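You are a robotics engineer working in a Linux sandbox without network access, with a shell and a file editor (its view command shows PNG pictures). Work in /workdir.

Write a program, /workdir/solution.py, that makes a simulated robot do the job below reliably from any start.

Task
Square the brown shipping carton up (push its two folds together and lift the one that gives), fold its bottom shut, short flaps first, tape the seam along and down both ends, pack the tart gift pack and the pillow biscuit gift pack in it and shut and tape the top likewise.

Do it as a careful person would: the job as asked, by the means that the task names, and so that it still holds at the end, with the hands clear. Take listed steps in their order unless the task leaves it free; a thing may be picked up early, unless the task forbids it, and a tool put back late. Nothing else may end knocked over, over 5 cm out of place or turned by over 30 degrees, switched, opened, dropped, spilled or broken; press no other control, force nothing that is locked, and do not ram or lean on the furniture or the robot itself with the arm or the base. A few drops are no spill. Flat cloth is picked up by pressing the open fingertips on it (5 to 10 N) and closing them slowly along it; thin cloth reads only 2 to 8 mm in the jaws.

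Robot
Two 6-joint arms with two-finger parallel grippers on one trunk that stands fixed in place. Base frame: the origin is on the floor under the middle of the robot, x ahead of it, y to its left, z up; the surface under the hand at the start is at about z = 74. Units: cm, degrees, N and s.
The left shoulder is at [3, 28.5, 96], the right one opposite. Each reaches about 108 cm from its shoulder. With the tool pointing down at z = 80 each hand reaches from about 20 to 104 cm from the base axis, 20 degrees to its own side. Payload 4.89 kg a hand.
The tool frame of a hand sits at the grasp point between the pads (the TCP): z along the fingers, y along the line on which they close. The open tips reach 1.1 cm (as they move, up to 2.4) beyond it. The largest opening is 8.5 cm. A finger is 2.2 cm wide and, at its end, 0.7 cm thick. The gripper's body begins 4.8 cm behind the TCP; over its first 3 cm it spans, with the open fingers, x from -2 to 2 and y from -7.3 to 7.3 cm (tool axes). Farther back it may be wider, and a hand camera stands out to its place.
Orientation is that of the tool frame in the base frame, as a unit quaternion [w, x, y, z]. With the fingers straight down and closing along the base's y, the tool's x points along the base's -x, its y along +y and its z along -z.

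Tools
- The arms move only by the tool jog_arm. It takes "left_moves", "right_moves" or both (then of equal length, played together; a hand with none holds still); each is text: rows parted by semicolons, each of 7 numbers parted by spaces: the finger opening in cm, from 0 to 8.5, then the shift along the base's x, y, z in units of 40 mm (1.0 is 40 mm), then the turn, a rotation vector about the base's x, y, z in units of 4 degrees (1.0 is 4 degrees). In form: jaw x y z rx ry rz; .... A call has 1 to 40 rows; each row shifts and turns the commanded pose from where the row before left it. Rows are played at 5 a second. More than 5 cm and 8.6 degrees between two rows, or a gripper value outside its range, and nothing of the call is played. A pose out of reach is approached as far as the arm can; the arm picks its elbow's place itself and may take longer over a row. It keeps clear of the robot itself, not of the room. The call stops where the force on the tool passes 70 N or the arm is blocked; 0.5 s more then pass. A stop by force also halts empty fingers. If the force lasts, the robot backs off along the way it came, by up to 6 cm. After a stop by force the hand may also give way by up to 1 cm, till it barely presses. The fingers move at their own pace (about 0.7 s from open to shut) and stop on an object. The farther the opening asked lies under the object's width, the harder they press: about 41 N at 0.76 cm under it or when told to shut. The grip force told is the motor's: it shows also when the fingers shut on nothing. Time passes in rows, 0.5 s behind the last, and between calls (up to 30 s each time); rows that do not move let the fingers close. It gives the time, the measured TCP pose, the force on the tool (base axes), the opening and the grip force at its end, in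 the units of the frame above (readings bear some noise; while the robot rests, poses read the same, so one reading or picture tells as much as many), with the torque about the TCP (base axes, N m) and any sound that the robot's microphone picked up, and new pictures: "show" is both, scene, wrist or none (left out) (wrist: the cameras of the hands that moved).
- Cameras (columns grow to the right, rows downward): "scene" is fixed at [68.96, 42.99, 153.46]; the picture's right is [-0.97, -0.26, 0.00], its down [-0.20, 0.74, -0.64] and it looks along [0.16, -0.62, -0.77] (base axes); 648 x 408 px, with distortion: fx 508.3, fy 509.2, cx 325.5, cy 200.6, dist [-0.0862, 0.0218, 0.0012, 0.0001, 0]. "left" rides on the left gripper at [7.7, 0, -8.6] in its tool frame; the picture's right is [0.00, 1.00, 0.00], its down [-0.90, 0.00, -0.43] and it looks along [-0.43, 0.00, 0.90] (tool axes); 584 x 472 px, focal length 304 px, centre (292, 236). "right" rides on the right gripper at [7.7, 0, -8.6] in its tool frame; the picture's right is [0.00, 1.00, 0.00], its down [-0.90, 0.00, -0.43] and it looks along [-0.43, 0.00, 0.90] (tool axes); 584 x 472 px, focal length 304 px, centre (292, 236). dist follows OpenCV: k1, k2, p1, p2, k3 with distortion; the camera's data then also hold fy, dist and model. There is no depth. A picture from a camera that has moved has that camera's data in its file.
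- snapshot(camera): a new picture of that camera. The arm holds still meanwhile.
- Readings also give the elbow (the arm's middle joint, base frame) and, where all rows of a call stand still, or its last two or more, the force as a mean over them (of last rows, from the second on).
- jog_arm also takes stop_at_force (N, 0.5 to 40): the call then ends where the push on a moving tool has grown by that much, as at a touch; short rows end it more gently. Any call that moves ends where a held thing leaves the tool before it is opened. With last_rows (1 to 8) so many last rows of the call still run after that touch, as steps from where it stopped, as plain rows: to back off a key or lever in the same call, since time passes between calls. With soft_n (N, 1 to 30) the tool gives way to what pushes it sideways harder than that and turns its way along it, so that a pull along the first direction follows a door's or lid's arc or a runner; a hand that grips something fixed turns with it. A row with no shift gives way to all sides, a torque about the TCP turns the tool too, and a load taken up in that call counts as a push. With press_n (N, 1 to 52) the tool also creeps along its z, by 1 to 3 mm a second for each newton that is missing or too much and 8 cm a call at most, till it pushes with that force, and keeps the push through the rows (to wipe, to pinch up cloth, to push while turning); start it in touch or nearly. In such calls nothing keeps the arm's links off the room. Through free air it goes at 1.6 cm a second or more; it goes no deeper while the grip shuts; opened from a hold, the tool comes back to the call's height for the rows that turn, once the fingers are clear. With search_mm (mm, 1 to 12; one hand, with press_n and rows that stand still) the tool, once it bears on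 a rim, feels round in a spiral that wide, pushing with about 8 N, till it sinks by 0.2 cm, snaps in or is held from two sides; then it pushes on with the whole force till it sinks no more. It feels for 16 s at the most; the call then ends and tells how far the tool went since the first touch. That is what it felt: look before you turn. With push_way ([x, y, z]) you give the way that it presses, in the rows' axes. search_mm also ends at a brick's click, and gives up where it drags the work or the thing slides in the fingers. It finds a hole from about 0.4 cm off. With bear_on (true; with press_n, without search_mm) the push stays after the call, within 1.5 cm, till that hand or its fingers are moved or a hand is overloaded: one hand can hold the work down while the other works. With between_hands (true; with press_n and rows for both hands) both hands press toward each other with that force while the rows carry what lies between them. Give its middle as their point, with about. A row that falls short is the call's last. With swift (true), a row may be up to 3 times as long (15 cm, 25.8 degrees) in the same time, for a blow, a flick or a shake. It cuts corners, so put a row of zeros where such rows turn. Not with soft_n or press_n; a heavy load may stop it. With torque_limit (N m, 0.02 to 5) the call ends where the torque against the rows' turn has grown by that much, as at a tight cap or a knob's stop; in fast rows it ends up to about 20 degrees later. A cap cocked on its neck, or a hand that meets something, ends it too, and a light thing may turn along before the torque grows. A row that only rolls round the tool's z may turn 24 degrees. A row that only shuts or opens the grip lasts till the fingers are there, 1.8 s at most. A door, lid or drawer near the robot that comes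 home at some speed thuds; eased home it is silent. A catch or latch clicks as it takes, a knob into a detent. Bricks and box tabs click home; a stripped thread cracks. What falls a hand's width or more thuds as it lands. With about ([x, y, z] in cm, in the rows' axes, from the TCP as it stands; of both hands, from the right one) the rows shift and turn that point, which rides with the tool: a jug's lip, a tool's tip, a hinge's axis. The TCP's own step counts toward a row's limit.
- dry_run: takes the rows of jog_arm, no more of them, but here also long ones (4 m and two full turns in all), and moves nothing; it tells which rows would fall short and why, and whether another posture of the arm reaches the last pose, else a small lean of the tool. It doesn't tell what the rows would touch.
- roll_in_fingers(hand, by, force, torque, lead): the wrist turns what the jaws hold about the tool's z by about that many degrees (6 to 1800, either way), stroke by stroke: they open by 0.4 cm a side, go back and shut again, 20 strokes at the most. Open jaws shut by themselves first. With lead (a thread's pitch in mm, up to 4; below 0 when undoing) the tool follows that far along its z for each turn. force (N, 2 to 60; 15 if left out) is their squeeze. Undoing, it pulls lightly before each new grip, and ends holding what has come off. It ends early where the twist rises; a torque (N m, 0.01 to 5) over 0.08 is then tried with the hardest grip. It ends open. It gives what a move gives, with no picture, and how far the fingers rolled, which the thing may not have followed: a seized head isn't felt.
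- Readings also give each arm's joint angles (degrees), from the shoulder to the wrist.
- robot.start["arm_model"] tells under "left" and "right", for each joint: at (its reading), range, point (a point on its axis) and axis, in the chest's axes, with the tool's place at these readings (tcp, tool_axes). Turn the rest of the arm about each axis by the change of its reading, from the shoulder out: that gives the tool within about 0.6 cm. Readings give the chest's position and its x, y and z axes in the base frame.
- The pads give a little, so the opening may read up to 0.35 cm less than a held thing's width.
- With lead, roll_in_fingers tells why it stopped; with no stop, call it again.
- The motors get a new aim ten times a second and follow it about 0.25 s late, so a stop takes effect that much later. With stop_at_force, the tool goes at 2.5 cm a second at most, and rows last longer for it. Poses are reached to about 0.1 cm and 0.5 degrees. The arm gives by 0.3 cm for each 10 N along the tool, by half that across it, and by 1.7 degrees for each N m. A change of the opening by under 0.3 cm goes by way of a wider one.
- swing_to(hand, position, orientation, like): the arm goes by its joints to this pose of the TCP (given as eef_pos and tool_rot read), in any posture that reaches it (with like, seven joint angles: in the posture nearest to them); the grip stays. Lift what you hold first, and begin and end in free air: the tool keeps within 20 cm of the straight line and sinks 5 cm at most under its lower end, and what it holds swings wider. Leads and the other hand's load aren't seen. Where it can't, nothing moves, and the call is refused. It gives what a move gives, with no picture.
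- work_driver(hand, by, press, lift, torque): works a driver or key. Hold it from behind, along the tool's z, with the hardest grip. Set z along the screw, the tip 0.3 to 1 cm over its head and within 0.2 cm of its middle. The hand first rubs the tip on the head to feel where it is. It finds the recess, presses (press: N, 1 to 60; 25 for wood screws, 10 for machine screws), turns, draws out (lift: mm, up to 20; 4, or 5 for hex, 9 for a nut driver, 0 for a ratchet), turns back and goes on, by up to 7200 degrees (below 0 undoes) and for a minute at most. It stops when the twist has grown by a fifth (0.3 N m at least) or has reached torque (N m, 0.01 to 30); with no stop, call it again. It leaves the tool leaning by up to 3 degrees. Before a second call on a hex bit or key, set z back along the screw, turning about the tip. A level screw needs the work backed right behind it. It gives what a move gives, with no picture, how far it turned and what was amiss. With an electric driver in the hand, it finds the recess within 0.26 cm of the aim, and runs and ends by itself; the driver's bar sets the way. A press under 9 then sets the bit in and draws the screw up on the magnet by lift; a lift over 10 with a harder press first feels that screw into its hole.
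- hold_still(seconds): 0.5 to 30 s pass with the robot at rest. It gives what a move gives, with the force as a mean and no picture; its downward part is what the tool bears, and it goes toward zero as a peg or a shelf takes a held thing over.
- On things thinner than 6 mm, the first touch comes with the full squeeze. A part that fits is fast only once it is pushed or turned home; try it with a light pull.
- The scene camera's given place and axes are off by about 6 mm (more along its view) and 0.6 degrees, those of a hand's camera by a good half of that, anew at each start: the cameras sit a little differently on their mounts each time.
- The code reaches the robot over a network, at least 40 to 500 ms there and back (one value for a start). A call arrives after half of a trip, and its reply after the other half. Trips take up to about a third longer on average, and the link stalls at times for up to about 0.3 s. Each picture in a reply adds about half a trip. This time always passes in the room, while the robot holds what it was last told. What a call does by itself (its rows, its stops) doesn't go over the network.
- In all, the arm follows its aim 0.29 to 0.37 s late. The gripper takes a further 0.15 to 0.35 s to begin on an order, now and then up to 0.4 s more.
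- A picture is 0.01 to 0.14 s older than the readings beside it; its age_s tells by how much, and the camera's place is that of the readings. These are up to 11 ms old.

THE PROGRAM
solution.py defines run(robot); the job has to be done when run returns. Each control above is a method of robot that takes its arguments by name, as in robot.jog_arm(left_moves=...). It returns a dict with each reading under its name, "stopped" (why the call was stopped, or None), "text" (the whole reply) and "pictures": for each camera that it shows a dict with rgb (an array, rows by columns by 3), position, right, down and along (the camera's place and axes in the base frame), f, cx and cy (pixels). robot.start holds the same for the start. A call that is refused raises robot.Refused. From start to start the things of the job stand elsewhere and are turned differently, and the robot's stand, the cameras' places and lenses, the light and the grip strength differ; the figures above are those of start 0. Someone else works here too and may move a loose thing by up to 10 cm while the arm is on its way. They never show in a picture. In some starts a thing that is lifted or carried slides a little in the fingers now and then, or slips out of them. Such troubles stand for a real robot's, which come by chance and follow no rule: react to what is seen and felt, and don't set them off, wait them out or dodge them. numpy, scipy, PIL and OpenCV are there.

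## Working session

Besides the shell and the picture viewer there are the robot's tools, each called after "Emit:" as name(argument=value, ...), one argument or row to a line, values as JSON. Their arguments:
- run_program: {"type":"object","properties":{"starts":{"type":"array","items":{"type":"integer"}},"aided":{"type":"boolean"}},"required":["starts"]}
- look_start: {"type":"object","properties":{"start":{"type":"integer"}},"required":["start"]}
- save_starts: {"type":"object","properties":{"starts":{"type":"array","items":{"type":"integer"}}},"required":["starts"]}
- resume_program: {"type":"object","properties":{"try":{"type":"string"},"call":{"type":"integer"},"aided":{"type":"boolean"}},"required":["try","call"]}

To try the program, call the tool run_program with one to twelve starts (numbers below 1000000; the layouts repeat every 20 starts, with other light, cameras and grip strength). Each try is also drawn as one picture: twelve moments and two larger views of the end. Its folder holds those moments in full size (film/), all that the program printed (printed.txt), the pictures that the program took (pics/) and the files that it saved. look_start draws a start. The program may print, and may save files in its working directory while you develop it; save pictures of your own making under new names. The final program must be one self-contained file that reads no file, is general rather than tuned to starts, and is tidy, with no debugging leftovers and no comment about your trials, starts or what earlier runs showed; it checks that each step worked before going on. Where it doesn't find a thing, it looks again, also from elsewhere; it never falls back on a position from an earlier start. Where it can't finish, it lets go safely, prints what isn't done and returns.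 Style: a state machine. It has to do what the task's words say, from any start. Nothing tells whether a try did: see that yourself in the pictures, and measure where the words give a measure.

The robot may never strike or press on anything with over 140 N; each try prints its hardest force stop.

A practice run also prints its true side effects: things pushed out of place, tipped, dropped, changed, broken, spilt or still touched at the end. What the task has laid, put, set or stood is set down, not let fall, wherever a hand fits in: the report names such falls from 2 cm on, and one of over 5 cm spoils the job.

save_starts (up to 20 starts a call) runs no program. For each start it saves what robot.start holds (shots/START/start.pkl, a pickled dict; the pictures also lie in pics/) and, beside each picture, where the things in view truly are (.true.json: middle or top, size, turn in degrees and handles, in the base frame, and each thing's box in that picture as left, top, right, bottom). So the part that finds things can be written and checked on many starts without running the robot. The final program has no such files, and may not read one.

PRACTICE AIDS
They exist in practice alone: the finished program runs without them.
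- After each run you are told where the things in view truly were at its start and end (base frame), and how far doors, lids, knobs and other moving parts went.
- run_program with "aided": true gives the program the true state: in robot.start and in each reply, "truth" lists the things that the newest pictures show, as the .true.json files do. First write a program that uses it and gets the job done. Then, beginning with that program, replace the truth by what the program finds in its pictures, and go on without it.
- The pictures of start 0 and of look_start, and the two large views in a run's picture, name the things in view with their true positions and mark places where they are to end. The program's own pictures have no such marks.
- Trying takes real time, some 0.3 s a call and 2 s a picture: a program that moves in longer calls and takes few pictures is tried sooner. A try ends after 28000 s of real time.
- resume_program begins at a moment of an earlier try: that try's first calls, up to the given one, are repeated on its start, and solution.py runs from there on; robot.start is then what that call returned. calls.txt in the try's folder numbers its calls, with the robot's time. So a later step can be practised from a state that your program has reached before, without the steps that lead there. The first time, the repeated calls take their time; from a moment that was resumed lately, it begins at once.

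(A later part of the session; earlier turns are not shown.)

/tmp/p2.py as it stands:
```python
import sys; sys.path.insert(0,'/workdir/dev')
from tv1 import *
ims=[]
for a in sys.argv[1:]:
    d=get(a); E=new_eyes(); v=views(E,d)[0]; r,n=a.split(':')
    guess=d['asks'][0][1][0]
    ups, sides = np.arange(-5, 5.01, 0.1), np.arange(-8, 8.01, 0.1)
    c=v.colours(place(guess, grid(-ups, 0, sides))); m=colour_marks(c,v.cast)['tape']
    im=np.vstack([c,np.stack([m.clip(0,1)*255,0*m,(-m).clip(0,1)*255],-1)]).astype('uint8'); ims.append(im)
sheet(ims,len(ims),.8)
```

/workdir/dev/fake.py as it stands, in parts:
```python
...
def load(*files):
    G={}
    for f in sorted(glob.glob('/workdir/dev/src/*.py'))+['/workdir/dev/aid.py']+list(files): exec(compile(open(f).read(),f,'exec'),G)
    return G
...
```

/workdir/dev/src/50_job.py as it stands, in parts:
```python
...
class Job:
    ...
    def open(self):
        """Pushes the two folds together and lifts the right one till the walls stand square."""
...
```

View /workdir/v/e1.png

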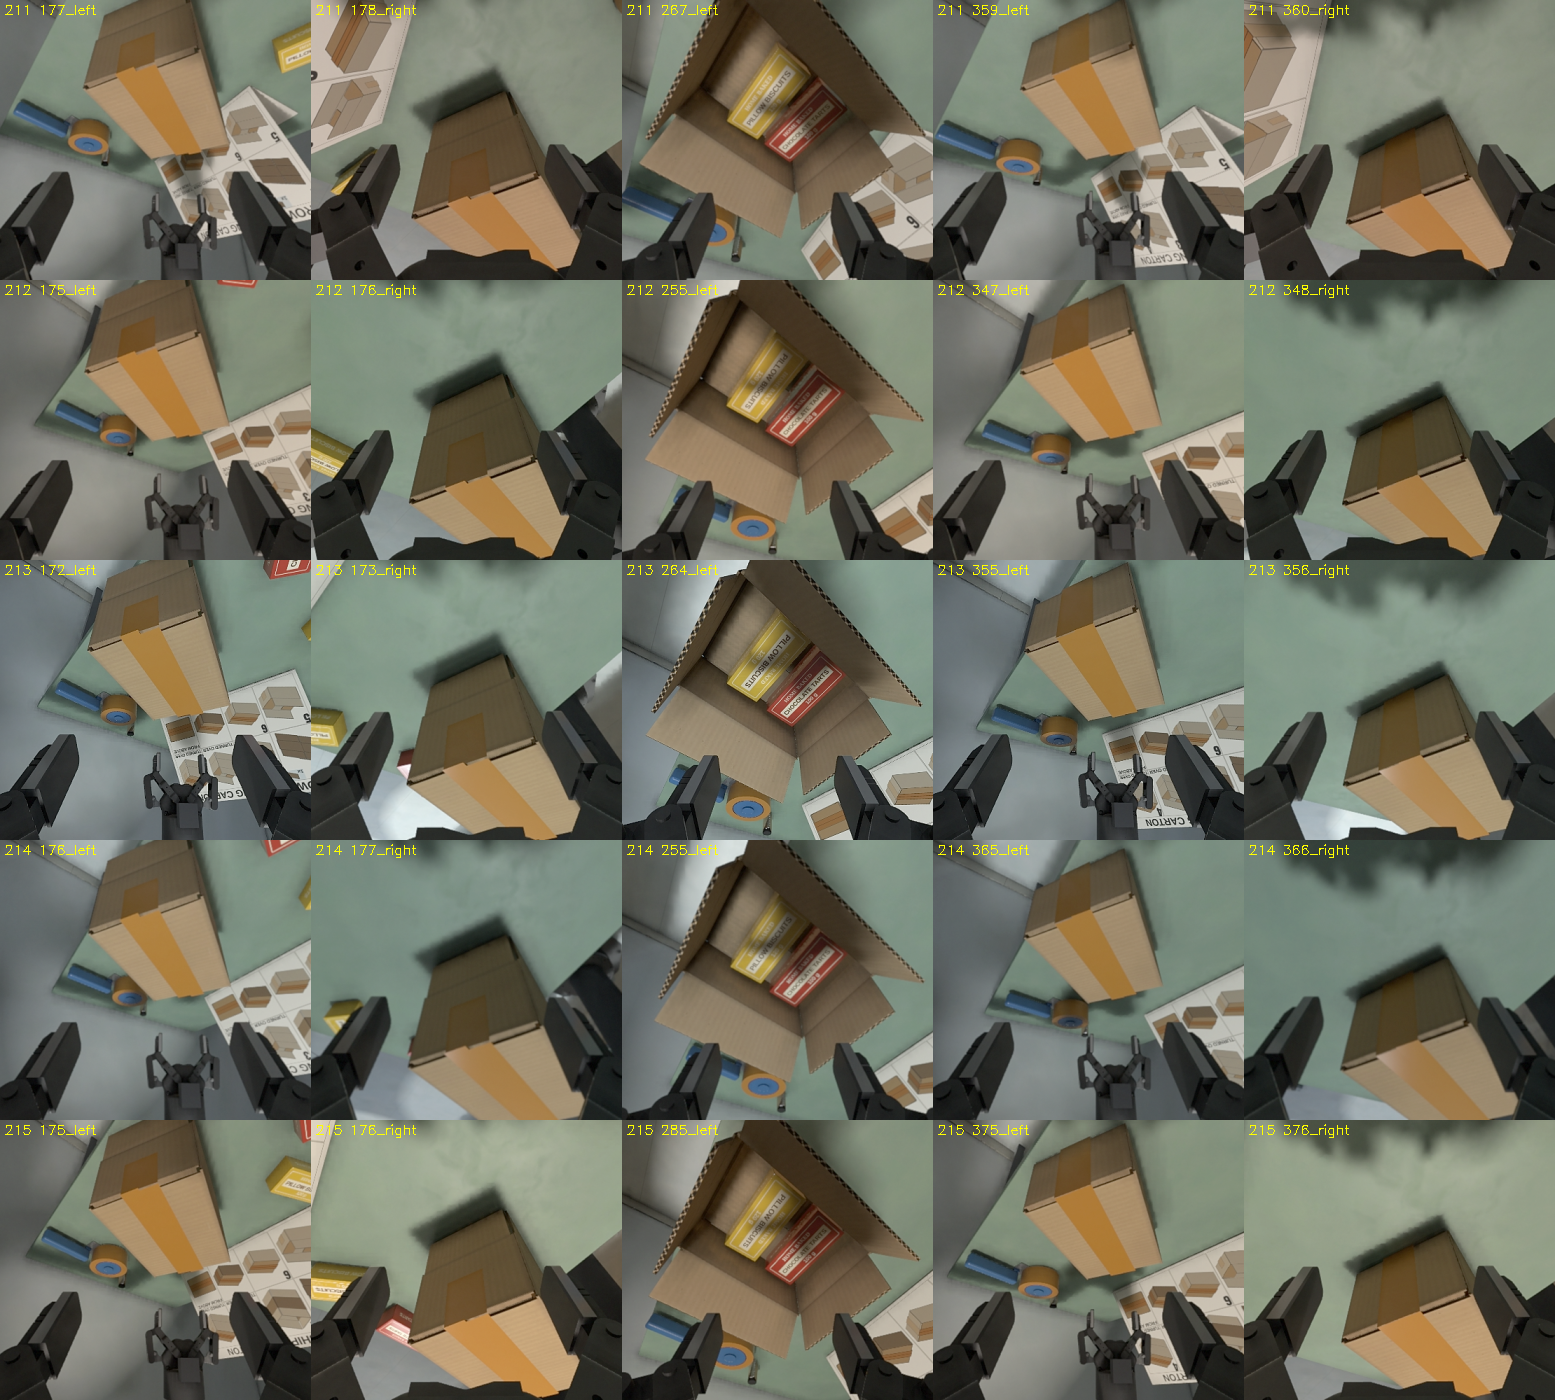

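View /workdir/v/e2.png

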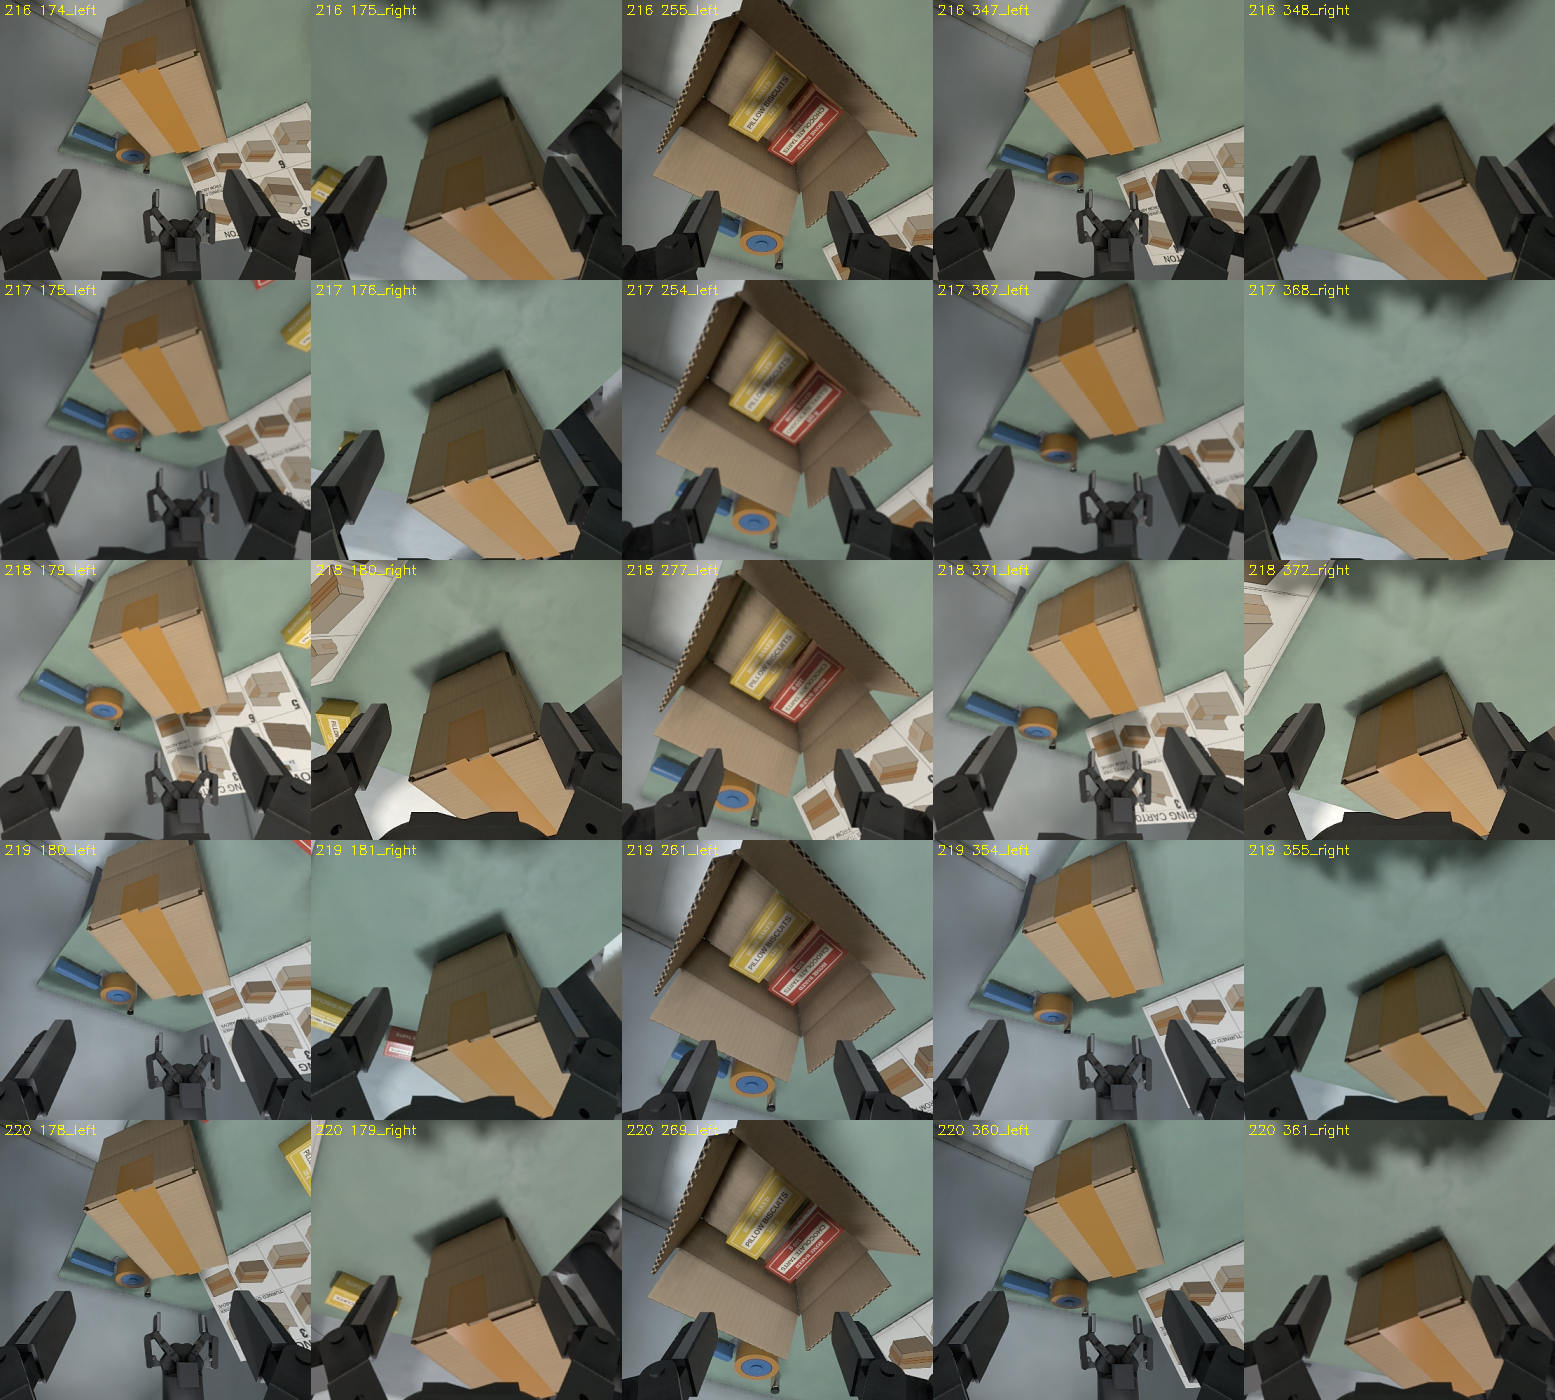

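```bash
cd /workdir && python3 - <<'EOF'
import glob,json,os,cv2,numpy as np
def L(d): return [(os.path.basename(f)[:-4],json.load(open(f[:-4]+'.json'))) for f in sorted(glob.glob(d+'/pics/*.png')) if 'scene' not in f]
for d in sorted(glob.glob('runs/04[78]_*')):
    P=L(d)
    # pictures of the left camera from the flap hold = sights of the held gun
    held=[n for n,c in P if 'left' in n and c['along'][0]>0.55 and c['position'][2]<104 and abs(c['along'][2]+0.62)<0.06]
    print(d[-3:],len(P),held)
for s in (214,217):
    print(s,[(n,[round(x) for x in c['position']],round(c['along'][2],2)) for n,c in L('runs/048_start%d'%s)[68:]])
EOF
```

```text
201 80 ['011_left', '097_left', '107_left', '121_left', '218_left', '278_left', '287_left', '299_left']
202 81 ['010_left', '094_left', '104_left', '118_left', '120_left', '215_left', '237_left', '276_left', '285_left', '298_left']
203 81 ['011_left', '096_left', '106_left', '120_left', '122_left', '218_left', '240_left', '262_left', '278_left', '287_left', '300_left']
204 83 ['010_left', '095_left', '105_left', '119_left', '121_left', '222_left', '247_left', '256_left', '293_left', '302_left', '315_left']
205 89 ['011_left', '026_left', '041_left', '124_left', '134_left', '148_left', '150_left', '247_left', '267_left', '304_left', '313_left', '326_left']
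206 81 ['011_left', '095_left', '105_left', '119_left', '121_left', '216_left', '276_left', '285_left', '297_left']
207 82 ['014_left', '098_left', '108_left', '122_left', '216_left', '237_left', '276_left', '285_left', '297_left']
208 81 ['010_left', '094_left', '104_left', '118_left', '120_left', '216_left', '238_left', '260_left', '277_left', '286_left', '299_left']
209 83 ['010_left', '094_left', '104_left', '118_left', '120_left', '214_left', '236_left', '249_left', '269_left', '285_left', '294_left', '307_left']
210 80 ['011_left', '097_left', '107_left', '121_left', '220_left', '280_left', '289_left', '302_left']
211 84 ['011_left', '094_left', '104_left', '118_left', '220_left', '241_left', '251_left', '288_left', '297_left', '310_left']
212 80 ['011_left', '098_left', '108_left', '122_left', '217_left', '238_left', '260_left', '277_left', '286_left', '299_left']
213 82 ['011_left', '096_left', '106_left', '120_left', '214_left', '235_left', '248_left', '286_left', '294_left', '307_left']
214 84 ['011_left', '097_left', '107_left', '121_left', '124_left', '218_left', '239_left', '276_left', '285_left', '298_left', '315_left']
215 89 ['011_left', '096_left', '106_left', '120_left', '218_left', '229_left', '249_left', '269_left', '307_left', '316_left', '329_left']
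216 80 ['011_left', '097_left', '107_left', '121_left', '217_left', '239_left', '260_left', '277_left', '286_left', '298_left']
217 84 ['011_left', '096_left', '106_left', '120_left', '122_left', '217_left', '238_left', '275_left', '284_left', '297_left', '314_left']
218 88 ['015_left', '099_left', '109_left', '123_left', '125_left', '221_left', '242_left', '262_left', '299_left', '308_left', '320_left']
219 80 ['011_left', '097_left', '107_left', '121_left', '222_left', '244_left', '266_left', '283_left', '292_left', '304_left']
220 82 ['010_left', '095_left', '105_left', '119_left', '221_left', '241_left', '244_left', '253_left', '290_left', '299_left', '312_left']
214 [('272_left', [51, 3, 98], -0.55), ('276_left', [63, 3, 95], -0.63), ('277_right', [47, -33, 112], -0.57), ('285_left', [59, -4, 91], -0.62), ('286_right', [65, -36, 110], -0.64), ('288_right', [66, -37, 109], -0.8), ('291_right', [61, -44, 84], -0.34), ('298_left', [59, -4, 91], -0.62), ('305_right', [67, -37, 110], -0.8), ('309_right', [62, -44, 85], -0.34), ('315_left', [59, -3, 91], -0.62), ('360_right', [67, -37, 110], -0.8), ('362_left', [63, 19, 109], -0.49), ('363_right', [51, -31, 112], -0.57), ('365_left', [57, 9, 105], -0.57), ('366_right', [89, -34, 97], -0.84)]
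217 [('271_left', [49, -2, 98], -0.55), ('275_left', [57, -3, 95], -0.63), ('276_right', [44, -38, 112], -0.57), ('284_left', [53, -10, 91], -0.62), ('285_right', [60, -41, 111], -0.64), ('287_right', [61, -43, 109], -0.8), ('290_right', [56, -49, 84], -0.34), ('297_left', [53, -10, 91], -0.62), ('304_right', [61, -42, 110], -0.8), ('308_right', [56, -49, 85], -0.34), ('314_left', [54, -9, 91], -0.62), ('362_right', [61, -42, 110], -0.79), ('364_left', [59, 14, 109], -0.49), ('365_right', [46, -36, 112], -0.57), ('367_left', [51, 3, 104], -0.57), ('368_right', [86, -38, 97], -0.84)]
```

```bash
cd /workdir && python3 - <<'EOF'
import cv2,numpy as np
rows=[]
for s,names in ((214,['298_left','315_left']),(217,['297_left','314_left']),(215,['252_left','261_left','269_left']),(218,['245_left','254_left','262_left'])):
    for n in names:
        im=cv2.imread(f'runs/048_start{s}/pics/{n}.png'); im=((im/255)**0.7*255).astype(np.uint8)
        im=cv2.resize(im,(300,242),interpolation=cv2.INTER_AREA); cv2.putText(im,f'{s} {n}',(4,14),0,0.45,(0,255,255),1); rows.append(im)
cv2.imwrite('v/m.png',np.vstack([np.hstack(rows[:5]),np.hstack(rows[5:])]))
EOF
grep -c . runs/048_start215/calls.txt; sed -n 208,232p runs/048_start215/calls.txt | tr '\n' ';'
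```

```text
327
208 598.5 s jog_arm;209 598.9 s snapshot;210 606.2 s jog_arm;211 606.6 s snapshot;212 610.9 s jog_arm;213 614.3 s jog_arm;214 617.5 s jog_arm;215 620.0 s jog_arm;216 622.6 s jog_arm;217 625.0 s jog_arm;218 628.1 s jog_arm;219 632.8 s jog_arm;220 633.1 s snapshot;221 636.4 s jog_arm;222 638.8 s jog_arm;223 642.5 s jog_arm;224 642.8 s snapshot;225 643.6 s snapshot;226 648.3 s jog_arm;227 648.7 s snapshot;228 656.0 s jog_arm;229 656.4 s snapshot;230 660.7 s jog_arm;231 664.5 s jog_arm;232 667.7 s jog_arm;
```

View /workdir/v/m.png

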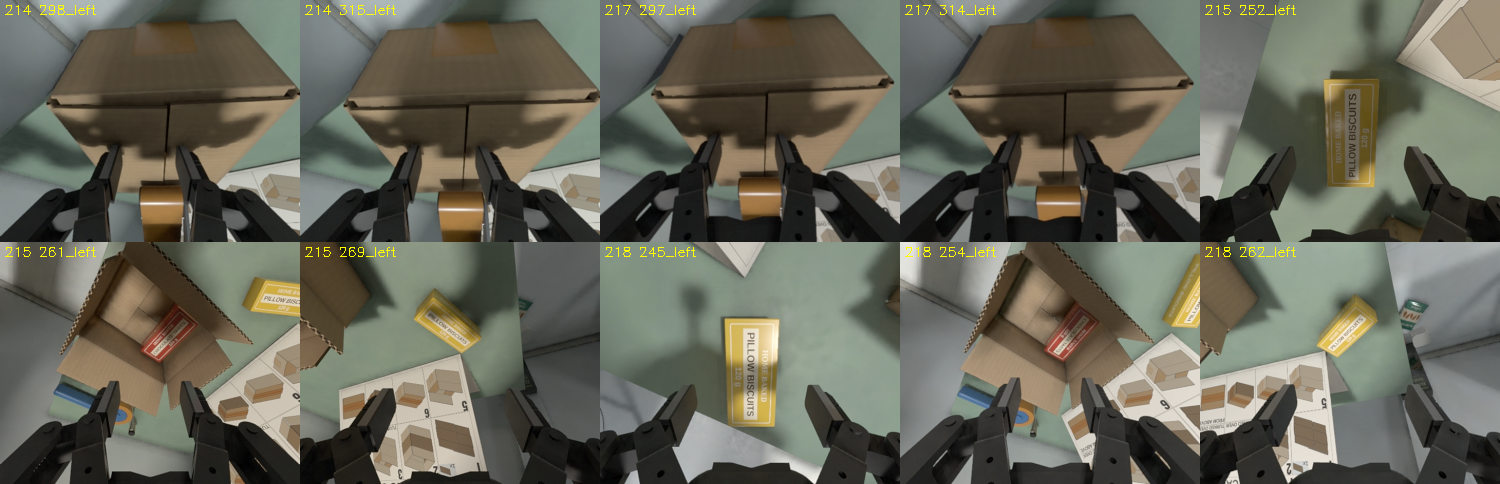

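```bash
cd /workdir && for d in runs/0[34]*_start*; do s=${d##*start}; if grep -qE "pack has left|no longer where|gun has left" $d/printed.txt 2>/dev/null; then echo "$d layout $((s%20)): $(grep -hE 'pack has left|no longer where|gun has left' $d/printed.txt | cut -c1-90 | tr '\n' '|')"; fi; done; echo; for d in runs/0[34]*_start*; do s=${d##*start}; l=$((s%20)); if [ $l = 15 -o $l = 18 -o $l = 10 -o $l = 11 ]; then echo -n "$d($l,$(wc -l < $d/calls.txt)) "; fi; done; ls runs/045_start98 | grep -v pkl | head -20
```

```text
runs/036_start68 layout 8: @293 aim roller: the tape gun has left the fingers|
runs/036_start69 layout 9: @200 take pack: the pillow pack is no longer where it was seen|
runs/040_start65 layout 5: @179 ta(-1)p ta(-1)p ta(-1)p ta(-1)p ta(-2)p ta(-1)p ta(-8)p ta(-2)p ta(-2)p tp ta(-2)p t |
runs/040_start68 layout 8: @31 ta(-1)p t aim roller the tape gun has left the fingers z89 {'centre': [67.9, -46.4, 76|
runs/041_start63 layout 3: @111 ts the tape gun is no longer where it was seen|
runs/042_start65 layout 5: @112 aim roller: the tape gun has left the fingers|
runs/042_start68 layout 8: @288 put gun back: the tape gun has left the fingers|
runs/043_start75 layout 15: @203 put pack: the pillow pack has left the fingers|
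runs/044_start84 layout 4: @180 spread: the carton is no longer where it was seen|@194 spread: the carton is no longer where it was seen|@208 spread: the carton is no longer where it was seen|@222 spread: the carton is no longer where it was seen|@236 spread: the carton is no longer where it was seen|
runs/045_start90 layout 10: @204 take pack: the pillow pack has left the fingers|
runs/045_start97 layout 17: @37 stand: the carton is no longer where it was seen|
runs/045_start98 layout 18: @206 put pack: the pillow pack has left the fingers|
runs/048_start211 layout 11: take pack: the pillow pack is no longer where it was seen|
runs/048_start215 layout 15: take pack: the tart pack is no longer where it was seen|put pack: the pillow pack has left the fingers|
runs/048_start218 layout 18: put pack: the pillow pack has left the fingers|

runs/033_start50(10,284) runs/036_start70(10,306) runs/042_start71(11,290) runs/043_start75(15,316) runs/043_start78(18,297) runs/045_start90(10,331) runs/045_start91(11,303) runs/045_start95(15,299) runs/045_start98(18,338) runs/046_start111(11,81) runs/047_start210(10,302) runs/048_start211(11,314) runs/048_start215(15,327) runs/048_start218(18,324) calls.txt
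film
film.png
forces.txt
log.txt
pics
printed.txt
solution.py
trouble207.png
trouble213.png
```

```bash
cd /workdir && for r in 043_start75:203 045_start98:206 045_start90:204; do d=runs/${r%%:*}; n=${r##*:}; echo "== $d"; grep -nE "^@(19[0-9]|20[0-9]|21[0-5]) " $d/log.txt | cut -c1-260; awk -v n=$n '$1>=n-5 && $1<=n+2' $d/forces.txt | cut -c1-260; done; head -3 runs/045_start98/forces.txt; sed -n 1,60p dev/aid.py | cut -c1-220
```

```text
== runs/043_start75
== runs/045_start98
201 L[87.1  8.6 84.3] F[ 0.8 -0.2  0.3] w8.53 R[ 52.6 -24.8 108.3] F[-0.4  0.3  0.6] w8.52 
203 L[87.4  8.7 77. ] F[-0.5  0.7  0.2] w8.53 R[ 52.6 -24.8 108.3] F[ 0.2  0.  -0.1] w8.52 
204 L[87.4  8.7 77. ] F[0.1 0.1 0.8] w5.54 R[ 52.5 -24.8 108.3] F[-0.1  0.2  0. ] w8.52 
205 L[87.5  8.7 82. ] F[ 0.1  0.2 -1.1] w5.54 R[ 52.6 -24.8 108.3] F[0.1 0.  0.2] w8.52 
206 L[80.1  1.8 97.9] F[ 1.   1.4 -1. ] w4.15 R[ 52.6 -24.8 108.3] F[-0.1  0.4  0.2] w8.52 stopped in row 16 (left hand): the held thing left the tool;
208 L[80.2  1.8 97.9] F[ 0.  -0.2 -0.1] w4.93 R[ 52.6 -24.8 108.3] F[ 0.1 -0.1  0.1] w8.52 
== runs/045_start90
200 L[93.4  2.1 84.1] F[-0.9 -0.6 -1. ] w8.55 R[ 55.  -34.6 108.3] F[ 0.5 -0.8  0.8] w8.46 
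202 L[93.4  2.2 77.1] F[ 1.2  0.1 -0.6] w8.55 R[ 55.  -34.6 108.3] F[-0.8 -0.6 -0.7] w8.46 
203 L[93.4  2.2 77.3] F[-0.2 -0.2  3.3] w5.65 R[ 55.  -34.6 108.3] F[-0.1 -0.  -0.1] w8.46 
204 L[93.6  2.2 81.8] F[-0.2 -0.6 -0.1] w4.17 R[ 55.  -34.6 108.3] F[ 0.2  0.2 -0.2] w8.46 stopped in row 11 (left hand): the held thing left the tool;
206 L[93.6  2.2 81.8] F[-0.1  0.  -0. ] w4.94 R[ 55.  -34.6 108.3] F[0.1 0.2 0.1] w8.46 
1 L[ 70.6  16.2 115.2] F[-0.3  0.3  0.1] w8.52 R[ 60.6 -36.  116.5] F[0.2 0.  0.2] w8.50 
4 L[ 67.9  -1.8 105.4] F[ 0.2  0.1 -0.3] w8.52 R[ 62.5 -25.4 106.7] F[-0.7  0.3 -0.2] w8.50 
7 L[70.3 -8.2 78.9] F[ 0.1 -0.3 -0.3] w0.00 R[ 70.7 -24.2  78.8] F[ 1.   0.2 -1.3] w0.00 
import pickle, sys
from PIL import Image
np.set_printoptions(precision=2, suppress=True, linewidth=200)
class Spy:
    """wraps robot: logs calls, collects truth"""
    def __init__(s,robot): s.r=robot; s.start=robot.start; s.Refused=robot.Refused; s.T={}; s.ever={}; s.last=robot.start; s.n=0; s.trace=False; s.take(robot.start)
    def take(s,r):
        for t in r.get('truth') or []: s.T[t['name'].replace('brown shipping carton','C')]=s.ever[t['name']]=t
        if 'left_eef_pos' in r: s.last=r
        return r
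    def __getattr__(s,name):
        def f(**k):
            r=s.take(getattr(s.r,name)(**k)); s.n+=1
            if name in('jog_arm','swing_to'):
                known=('t:','left_','right_','chest','picture','stopped','left joints','right joints','stops so far','hardest press')+(('heard: rip',) if 'snap' not in r['text'] else ())
                ex=' | '.join(l for l in r['text'].split('\n') if l and not l.startswith(known))[:260]
                st=r['stopped'] or ''
                if 'changed by as much' in st: st='touch'
                if ex or (st and st!='touch'): print('  !%d'%s.n,st[:110],ex)
                if s.trace: s.traced(r)
                g=lambda h:'%s%s F%s w%.2f'%(h[0].upper(),np.round(r[h+'_eef_pos'],1),np.array(r.get(h+'_mean force',r[h+'_wrist_force'])).round(1),r[h+'_gripper_width'])
                open('forces.txt','a').write('%d %s %s %s\n'%(s.n,g('left'),g('right'),st[:60]))
            return r
        return f
    def traced(s,r):
        n=s.n; T=s.see(('scene',),'t%03d'%n); K=s.K(); o='  t%d'%n
        if K is not None:
            o+=' K%s y%.0f z%.2f a%.0f '%(K[:3,3].round(1),heading(K),K[2,2],s.ang)+' '.join('%s=%.0f'%(k[2].upper()+k.split()[2][0],t['now']) for k,t in sorted(T.items()) if 'flap' in k and abs(t['now'])>3)
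        f=lambda h:np.array(r.get(h+'_mean force',r[h+'_wrist_force'])).round(0).astype(int).tolist()
        g=T.get('blue tape gun')
        if g and r['right_gripper_width']<3 and g['centre'][2]>79:
            w,x,y,z=r['right_tool_rot']; m=shift(r['right_eef_pos']); m[:3,:3]=Rotation.from_quat([x,y,z,w]).as_matrix(); G=m@inverse(GUN_GRIP)
            o+=' gun%s'%(place(inverse(G),g['centre'])-[-13.95,4.9,0]).round(1)
        for k,nm in NAMES.items():
            if nm in T and s.trace in('take pack','put pack'): o+=' %s%s t%d'%(k[0],np.round(T[nm]['centre'],1),T[nm]['tilt'])
        print(o,'L',f('left'),'R',f('right'))
    def see(s,cams=('scene',),name=None):
        s.T={}
        for c in cams:
            r=s.snapshot(camera=c)
            if name: save(r['pictures'][c],name+('_'+c[0] if len(cams)>1 else ''),r.get('truth'))
        return s.T
    def state(s,tag='',cams=('scene',),name=None):
        T=s.see(cams,name); c=T.get('C')
        w=[t['now'] for k,t in T.items() if k in('C left wall','C right wall')]+[180-t['now'] for k,t in T.items() if k=='C back wall']
        fl=' '.join('%s=%.0f'%(k[2].upper()+k.split()[2][0],t['now']) for k,t in sorted(T.items()) if 'flap' in k and abs(t['now'])>.5)
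        K=s.K()
        print('#%d %s:'%(s.n,tag),'ang',w[:1],fl,'' if K is None else 'K %s x%s z%s'%(K[:3,3].round(1),K[:3,0].round(2),K[:3,2].round(2)))
    def K(s):
        """tube frame from whatever parts are seen: x to right wall, y to back wall, z to bottom"""
        T=s.T; w=[t['now'] for k,t in T.items() if k in('C left wall','C right wall')]+[180-t['now'] for k,t in T.items() if k=='C back wall']
        if not w: return None
        a=w[0]; d=vec(cos(a),sin(a),0); n=vec(-sin(a),cos(a),0)
        W={'front':(-7*d-.175*Y,5.05,Y),'back':(7*d+.175*Y,5.05,-Y),'left':(-10*X+.175*n,4.65,-n),'right':(10*X-.175*n,4.65,n)}
        P=[];Q=[]
        for k,(c,h,inw) in W.items():
            t=T.get('C' if k=='front' else 'C %s wall'%k)
            if t: P.append(c); Q.append(t['centre'])
            for e,g in(('bottom',1),('top',-1)):
                t=T.get('C %s %s flap'%(k,e))awk: fatal: cannot open file `runs/043_start75/forces.txt' for reading: No such file or directory
```

```bash
cd /workdir && grep -nE "pack" runs/045_start98/log.txt | cut -c1-330 | tail -14; echo; grep -nE "pack" runs/043_start75/log.txt | cut -c1-330 | tail -12; echo; grep -nE "pack" runs/045_start95/log.txt | cut -c1-330 | tail -6; cat dev/p2.py | head -20; ls runs/045_start98/*.pkl | xargs -n1 basename | tr '\n' ' ' | cut -c1-1500
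```

```text
96:== take pack @198 t523
97:#200 pack pillow[87.1  8.6 75.9] y-62.5 w5.6 sup [0.89 0.54] err [0.2 0.1 0. ] 0s
98:#202 pack pillow[86.9  8.4 75.9] y-62.7 w5.6 sup [0.79 0.49] err [-0.  -0.1  0. ] 0s
99:== put pack @205 t544
102:put pack: the pillow pack has left the fingers
104:== check pack @210 t556
107:check pack: the pillow pack does not show in the carton
111:== take pack @218 t571
112:#220 pack pillow[85.7  7.  75.9] y-65.2 w5.6 sup [0.76 0.64] err [0.2 0.2 0. ] 0s
113:#222 pack pillow[85.5  6.8 75.9] y-65.6 w5.6 sup [0.77 0.48] err [-0. -0.  0.] 0s
114:== put pack @225 t593
116:#228 held_pack pillow[ 65.2 -12.1  92.6] y-96.6 w5.6 sup [0.92] err [ 0.   0.1 -0.1] 0s
117:== check pack @232 t618
179:The carton is packed and taped shut.

97:#199 pack pillow[86.7  9.2 75.9] y24.9 w5.6 sup [0.85 0.79] err [ 0.1 -0.2  0. ] 0s
98:== put pack @202 t573
101:put pack: the pillow pack has left the fingers
103:== check pack @207 t584
106:check pack: the pillow pack does not show in the carton
110:== take pack @215 t598
111:#217 pack pillow[86.  10.3 75.9] y24.4 w5.6 sup [0.94 0.51] err [0.  0.2 0. ] 0s
112:#219 pack pillow[86.1  9.9 75.9] y24.5 w5.6 sup [0.76 0.83] err [ 0.1 -0.2  0. ] 0s
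113:== put pack @222 t622
115:#227 held_pack pillow[65.4 -6.9 92.1] y-98.1 w5.6 sup [0.7] err [-0.   0.1  0.2] 0s
116:== check pack @231 t656
168:The carton is packed and taped shut.

97:#199 pack pillow[86.7  9.5 75.9] y24.7 w5.6 sup [0.99 0.55] err [0.1 0.1 0. ] 0s
98:#201 pack pillow[86.6  9.3 75.9] y24.9 w5.6 sup [0.86 0.49] err [ 0.  -0.1  0. ] 0s
99:== put pack @204 t537
101:#208 held_pack pillow[65.2 -7.2 92.5] y-98.9 w5.6 sup [0.85] err [-0.   0.  -0.1] 0s
102:== check pack @212 t567
153:The carton is packed and taped shut.
from tv1 import *
import re
def job_at(run,n):
    R=undump('/workdir/runs/%s/state_%s.pkl'%(run,n)); J=object.__new__(Job); J.__dict__.update(R['job'])
    J.rig=object.__new__(Rig); J.rig.__dict__.update(R['rig']); J.rig.now=R['now']; J.rig.arms={h:Arm(R['model'][h],vec(*R['chest'])) for h in HANDS}; return J
if __name__=='__main__':
  for run in sorted(glob.glob('/workdir/runs/04[23]_start*')):
    run=run.split('/')[-1]; seen=set()
    for n in re.findall(r'== take pack @(\d+)',open('/workdir/runs/%s/log.txt'%run).read()):
        J=job_at(run,n); name,pack=next(iter(J.packs.items()))
        if name in seen: continue
        seen.add(name)
        def grip(flip,yaw,tilt,ln=12): return pack.pose @ shift(0, 0, pack.size[2] / 2 - PACK_GRIP) @ turn(Z, flip + yaw) @ turn(X, tilt) @ lean(-X, ln, X)
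        cost=lambda c: abs(c[1])+abs(c[2])+J.awkwardness('left',grip(*c),pack)
        b=min(itertools.product((0,180),(0,-12,12),(0,-10,10,-20,20)),key=cost)
        if cost(b)>0:
            print(run,name,pack.pose[:2,3].round(),round(heading(pack.pose)),b,round(cost(b)),end=' | ')
            for c in ((0,0,0),(180,0,0),(b[0],0,0,20),(b[0],0,0,30),b):
                g=grip(*c); print(c,'sp%.0f gap%.1f'%(J.rig.arms['left'].spare(shift(0,0,7)@g),np.linalg.norm(place(g,HAND_POINTS)[:,None]-J.leaflet,axis=2).min()),end=' ')
            print()
ask_003.pkl ask_006.pkl ask_009.pkl ask_017.pkl ask_021.pkl ask_034.pkl ask_037.pkl ask_056.pkl ask_059.pkl ask_067.pkl ask_069.pkl ask_074.pkl ask_082.pkl ask_084.pkl ask_087.pkl ask_093.pkl ask_095.pkl ask_137.pkl ask_140.pkl ask_143.pkl ask_146.pkl ask_149.pkl ask_158.pkl ask_161.pkl ask_170.pkl ask_173.pkl ask_179.pkl ask_181.pkl ask_183.pkl ask_188.pkl ask_189.pkl ask_195.pkl ask_198.pkl ask_200.pkl ask_202.pkl ask_212.pkl ask_218.pkl ask_220.pkl ask_222.pkl ask_227.pkl ask_228.pkl ask_234.pkl ask_237.pkl ask_240.pkl ask_248.pkl ask_250.pkl ask_255.pkl ask_263.pkl ask_265.pkl ask_268.pkl ask_274.pkl ask_281.pkl ask_284.pkl ask_290.pkl ask_332.pkl ask_335.pkl ask_338.pkl see_003.pkl see_006.pkl see_009.pkl see_017.pkl see_021.pkl see_034.pkl see_037.pkl see_056.pkl see_059.pkl see_067.pkl see_069.pkl see_074.pkl see_082.pkl see_084.pkl see_087.pkl see_093.pkl see_095.pkl see_137.pkl see_140.pkl see_143.pkl see_146.pkl see_149.pkl see_158.pkl see_161.pkl see_170.pkl see_173.pkl see_179.pkl see_181.pkl see_183.pkl see_188.pkl see_189.pkl see_195.pkl see_198.pkl see_200.pkl see_202.pkl see_212.pkl see_218.pkl see_220.pkl see_222.pkl see_227.pkl see_228.pkl see_234.pkl see_237.pkl see_240.pkl see_248.pkl see_250.pkl see_255.pkl see_263.pkl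 see_265.pkl see_268.pkl see_274.pkl see_281.pkl see_284.pkl see_290.pkl see_332.pkl see_335.pkl see_338.pkl state_0.pkl state_106.pkl state_117.pkl state_130.pkl state_135.pkl state_137.pkl state_14.pkl state_140.pkl state_143.pkl state_146
```

Emit:
run_program(
  starts=[3315,47118,5205,91268,730473,8809,12590,66014,254417,9100,40283,577732],
)

```text
start 3315: the program ran to its end; ended at 829 s after 297 calls; force stops 0; side effects: none; picture: runs/049_start3315/film.png
truly, at the start (base frame, cm): brown shipping carton middle [63.1, -1.3, 74.2], turned -87.0 degrees; tart gift pack middle [71.2, 16.2, 75.9], turned -14.0 degrees; brown shipping carton inside top [58.7, -1.5, 81.3], turned -87.0 degrees; pillow biscuit gift pack middle [86.6, 9.4, 75.9], turned 25.0 degrees; brown shipping carton back bottom flap middle [55.3, -15.7, 75.1], turned to 0.0 degrees (shut 90.0, open 0.0); brown shipping carton back wall middle [63.9, -15.3, 75.1], turned to 178.0 degrees (shut 90.0, open 0.0); brown shipping carton front bottom flap middle [54.5, -1.8, 74.2], turned to 0.0 degrees (shut 90.0, open 0.0); brown shipping carton left bottom flap middle [54.8, 1.3, 74.8], turned to 0.0 degrees (shut 90.0, open 0.0); brown shipping carton back top flap middle [72.5, -14.8, 75.1], turned to 0.0 degrees (shut 90.0, open 0.0); brown shipping carton left wall middle [63.0, 1.7, 74.8], turned to 2.0 degrees (shut 90.0, open 0.0); brown shipping carton front top flap middle [71.8, -0.8, 74.2], turned to 0.0 degrees (shut 90.0, open 0.0); brown shipping carton left top flap middle [71.2, 2.1, 74.8], turned to 0.0 degrees (shut 90.0, open 0.0); blue tape gun middle [69.3, -39.5, 76.9], turned 2.0 degrees
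truly, at the end (base frame, cm): brown shipping carton middle [63.3, -13.8, 79.2], turned 155.0 degrees; brown shipping carton left top flap middle [72.3, -10.2, 83.9], turned to 90.0 degrees (shut 90.0, open 0.0); brown shipping carton left wall middle [75.6, -11.7, 79.2], turned to 89.6 degrees (shut 90.0, open 0.0); brown shipping carton right top flap middle [60.4, -4.5, 83.9], turned to 90.0 degrees (shut 90.0, open 0.0); brown shipping carton front top flap middle [64.8, -10.6, 84.3], turned to 90.3 degrees (shut 90.0, open 0.0); brown shipping carton back top flap middle [67.9, -4.0, 84.3], turned to 90.3 degrees (shut 90.0, open 0.0); brown shipping carton right wall middle [57.2, -2.9, 79.2], turned to 89.6 degrees (shut 90.0, open 0.0); brown shipping carton back wall middle [69.4, -0.8, 79.2], turned to 90.4 degrees (shut 90.0, open 0.0); blue tape gun middle [69.2, -39.6, 76.9], turned -8.0 degrees; carton leaflet middle [106.3, -12.5, 87.3], turned -89.0 degrees
truly, parts that move: brown shipping carton back bottom flap turns from 90 (shut) to 0 (open) degrees: 0 at the start, 0 to 90.3 on the way, 90 at the end; brown shipping carton back wall turns from 90 (shut) to 0 (open) degrees: 178 at the start, 45 to 178 on the way, 90.4 at the end; brown shipping carton front bottom flap turns from 90 (shut) to 0 (open) degrees: 0 at the start, 0 to 90.3 on the way, 90 at the end; brown shipping carton left bottom flap turns from 90 (shut) to 0 (open) degrees: 0 at the start, -27.5 to 143.3 on the way, 89.7 at the end; brown shipping carton back top flap turns from 90 (shut) to 0 (open) degrees: 0 at the start, -53.3 to 90.3 on the way, 90.3 at the end; brown shipping carton left wall turns from 90 (shut) to 0 (open) degrees: 2 at the start, 2 to 135 on the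 way, 89.6 at the end; brown shipping carton front top flap turns from 90 (shut) to 0 (open) degrees: 0 at the start, -54 to 90.3 on the way, 90.3 at the end; brown shipping carton left top flap turns from 90 (shut) to 0 (open) degrees: 0 at the start, 0 to 136.2 on the way, 90 at the end
The carton is packed and taped shut.

start 47118: the program ran to its end; ended at 873 s after 299 calls; force stops 0; side effects: none; picture: runs/049_start47118/film.png
truly, at the start (base frame, cm): brown shipping carton middle [72.3, -9.5, 74.2], turned -92.0 degrees; tart gift pack middle [61.7, 8.8, 75.9], turned -37.0 degrees; brown shipping carton inside top [67.8, -9.3, 81.3], turned -92.0 degrees; pillow biscuit gift pack middle [86.9, 8.5, 75.9], turned 117.0 degrees; brown shipping carton back bottom flap middle [63.3, -23.2, 75.1], turned to 0.0 degrees (shut 90.0, open 0.0); brown shipping carton left bottom flap middle [64.1, -6.2, 74.8], turned to 0.0 degrees (shut 90.0, open 0.0); brown shipping carton back wall middle [71.9, -23.4, 75.1], turned to 178.0 degrees (shut 90.0, open 0.0); blue tape gun middle [69.3, -44.5, 76.9], turned 2.0 degrees; brown shipping carton front bottom flap middle [63.7, -9.2, 74.2], turned to 0.0 degrees (shut 90.0, open 0.0); brown shipping carton left wall middle [72.4, -6.5, 74.8], turned to 2.0 degrees (shut 90.0, open 0.0); brown shipping carton back top flap middle [80.5, -23.7, 75.1], turned to 0.0 degrees (shut 90.0, open 0.0); brown shipping carton left top flap middle [80.6, -6.7, 74.8], turned to 0.0 degrees (shut 90.0, open 0.0)
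truly, at the end (base frame, cm): brown shipping carton middle [63.3, -18.5, 79.2], turned 153.0 degrees; brown shipping carton left top flap middle [72.4, -15.1, 83.9], turned to 89.9 degrees (shut 90.0, open 0.0); brown shipping carton left wall middle [75.6, -16.7, 79.2], turned to 89.9 degrees (shut 90.0, open 0.0); brown shipping carton right top flap middle [60.6, -9.1, 83.9], turned to 89.9 degrees (shut 90.0, open 0.0); brown shipping carton front top flap middle [64.9, -15.3, 84.3], turned to 90.3 degrees (shut 90.0, open 0.0); carton leaflet middle [100.3, -22.6, 87.3], turned -95.0 degrees; brown shipping carton back top flap middle [68.2, -8.9, 84.3], turned to 90.3 degrees (shut 90.0, open 0.0); brown shipping carton right wall middle [57.5, -7.5, 79.2], turned to 89.9 degrees (shut 90.0, open 0.0); brown shipping carton back wall middle [69.8, -5.7, 79.2], turned to 90.1 degrees (shut 90.0, open 0.0); blue tape gun middle [68.9, -44.8, 76.9], turned -8.0 degrees
truly, parts that move: brown shipping carton back bottom flap turns from 90 (shut) to 0 (open) degrees: 0 at the start, 0 to 90.4 on the way, 90 at the end; brown shipping carton left bottom flap turns from 90 (shut) to 0 (open) degrees: 0 at the start, -26.3 to 142.3 on the way, 89.7 at the end; brown shipping carton back wall turns from 90 (shut) to 0 (open) degrees: 178 at the start, 45 to 178 on the way, 90.1 at the end; brown shipping carton front bottom flap turns from 90 (shut) to 0 (open) degrees: 0 at the start, 0 to 90.3 on the way, 90 at the end; brown shipping carton left wall turns from 90 (shut) to 0 (open) degrees: 2 at the start, 2 to 135 on the way, 89.9 at the end; brown shipping carton back top flap turns from 90 (shut) to 0 (open) degrees: 0 at the start, -52.5 to 90.3 on the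 way, 90.3 at the end; brown shipping carton left top flap turns from 90 (shut) to 0 (open) degrees: 0 at the start, 0 to 136.2 on the way, 89.9 at the end; brown shipping carton front top flap turns from 90 (shut) to 0 (open) degrees: 0 at the start, -55.6 to 90.3 on the way, 90.3 at the end
The carton is packed and taped shut.

start 5205: the program ran to its end; ended at 934 s after 321 calls; force stops 0; side effects: none; picture: runs/049_start5205/film.png
truly, at the start (base frame, cm): brown shipping carton middle [75.2, -24.7, 74.2], turned -1.0 degrees; tart gift pack middle [70.9, -0.8, 75.9], turned 73.0 degrees; brown shipping carton inside top [75.1, -29.2, 81.3], turned -1.0 degrees; pillow biscuit gift pack middle [88.9, -1.4, 75.9], turned 69.0 degrees; brown shipping carton left bottom flap middle [72.0, -32.9, 74.8], turned to 0.0 degrees (shut 90.0, open 0.0); brown shipping carton left wall middle [72.2, -24.6, 74.8], turned to 2.0 degrees (shut 90.0, open 0.0); brown shipping carton front bottom flap middle [75.0, -33.3, 74.2], turned to 0.0 degrees (shut 90.0, open 0.0); brown shipping carton left top flap middle [72.4, -16.4, 74.8], turned to 0.0 degrees (shut 90.0, open 0.0); brown shipping carton front top flap middle [75.4, -16.1, 74.2], turned to 0.0 degrees (shut 90.0, open 0.0)
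truly, at the end (base frame, cm): brown shipping carton middle [68.1, -27.2, 79.2], turned 142.0 degrees; brown shipping carton left top flap middle [77.7, -25.6, 83.9], turned to 90.0 degrees (shut 90.0, open 0.0); brown shipping carton left wall middle [80.5, -27.7, 79.2], turned to 89.5 degrees (shut 90.0, open 0.0); brown shipping carton right top flap middle [67.2, -17.5, 83.9], turned to 90.0 degrees (shut 90.0, open 0.0); brown shipping carton front top flap middle [70.3, -24.4, 84.3], turned to 90.3 degrees (shut 90.0, open 0.0); brown shipping carton back top flap middle [74.6, -18.6, 84.3], turned to 90.3 degrees (shut 90.0, open 0.0); blue tape gun middle [79.6, -55.3, 76.9], turned -8.0 degrees; brown shipping carton right wall middle [64.4, -15.3, 79.2], turned to 89.5 degrees (shut 90.0, open 0.0); brown shipping carton back wall middle [76.8, -15.8, 79.2], turned to 90.5 degrees (shut 90.0, open 0.0); carton leaflet middle [112.1, -26.3, 87.3], turned -97.0 degrees
truly, parts that move: brown shipping carton left bottom flap turns from 90 (shut) to 0 (open) degrees: 0 at the start, -28.1 to 144.2 on the way, 89.7 at the end; brown shipping carton left wall turns from 90 (shut) to 0 (open) degrees: 2 at the start, 2 to 135 on the way, 89.5 at the end; brown shipping carton front bottom flap turns from 90 (shut) to 0 (open) degrees: 0 at the start, 0 to 90.3 on the way, 90 at the end; brown shipping carton left top flap turns from 90 (shut) to 0 (open) degrees: 0 at the start, 0 to 136.5 on the way, 90 at the end; brown shipping carton front top flap turns from 90 (shut) to 0 (open) degrees: 0 at the start, -54 to 90.3 on the way, 90.3 at the end; brown shipping carton back top flap turns from 90 (shut) to 0 (open) degrees: 0 at the start, -55 to 90.3 on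 the way, 90.3 at the end; brown shipping carton right top flap turns from 90 (shut) to 0 (open) degrees: -0 at the start, -0 to 136.9 on the way, 90 at the end; brown shipping carton back bottom flap turns from 90 (shut) to 0 (open) degrees: 0 at the start, 0 to 90.3 on the way, 90 at the end
The carton is packed and taped shut.

start 91268: the program ran to its end; ended at 825 s after 301 calls; force stops 0; side effects: none; picture: runs/049_start91268/film.png
truly, at the start (base frame, cm): brown shipping carton middle [65.8, -10.7, 74.2], turned -80.0 degrees; tart gift pack middle [59.1, 8.3, 75.9], turned -1.0 degrees; brown shipping carton inside top [61.5, -11.4, 81.3], turned -80.0 degrees; pillow biscuit gift pack middle [76.8, 8.1, 75.9], turned -154.0 degrees; brown shipping carton back wall middle [68.2, -24.5, 75.1], turned to 178.0 degrees (shut 90.0, open 0.0); blue tape gun middle [64.3, -44.5, 76.9], turned 2.0 degrees; brown shipping carton back bottom flap middle [59.7, -25.9, 75.1], turned to 0.0 degrees (shut 90.0, open 0.0); brown shipping carton back top flap middle [76.7, -23.0, 75.1], turned to 0.0 degrees (shut 90.0, open 0.0); brown shipping carton front bottom flap middle [57.3, -12.2, 74.2], turned to 0.0 degrees (shut 90.0, open 0.0); brown shipping carton left wall middle [65.3, -7.7, 74.8], turned to 2.0 degrees (shut 90.0, open 0.0); brown shipping carton left bottom flap middle [57.2, -9.1, 74.8], turned to 0.0 degrees (shut 90.0, open 0.0); brown shipping carton front top flap middle [74.4, -9.2, 74.2], turned to 0.0 degrees (shut 90.0, open 0.0); brown shipping carton left top flap middle [73.5, -6.3, 74.8], turned to 0.0 degrees (shut 90.0, open 0.0); carton leaflet middle [98.5, -17.6, 87.3], turned -97.0 degrees
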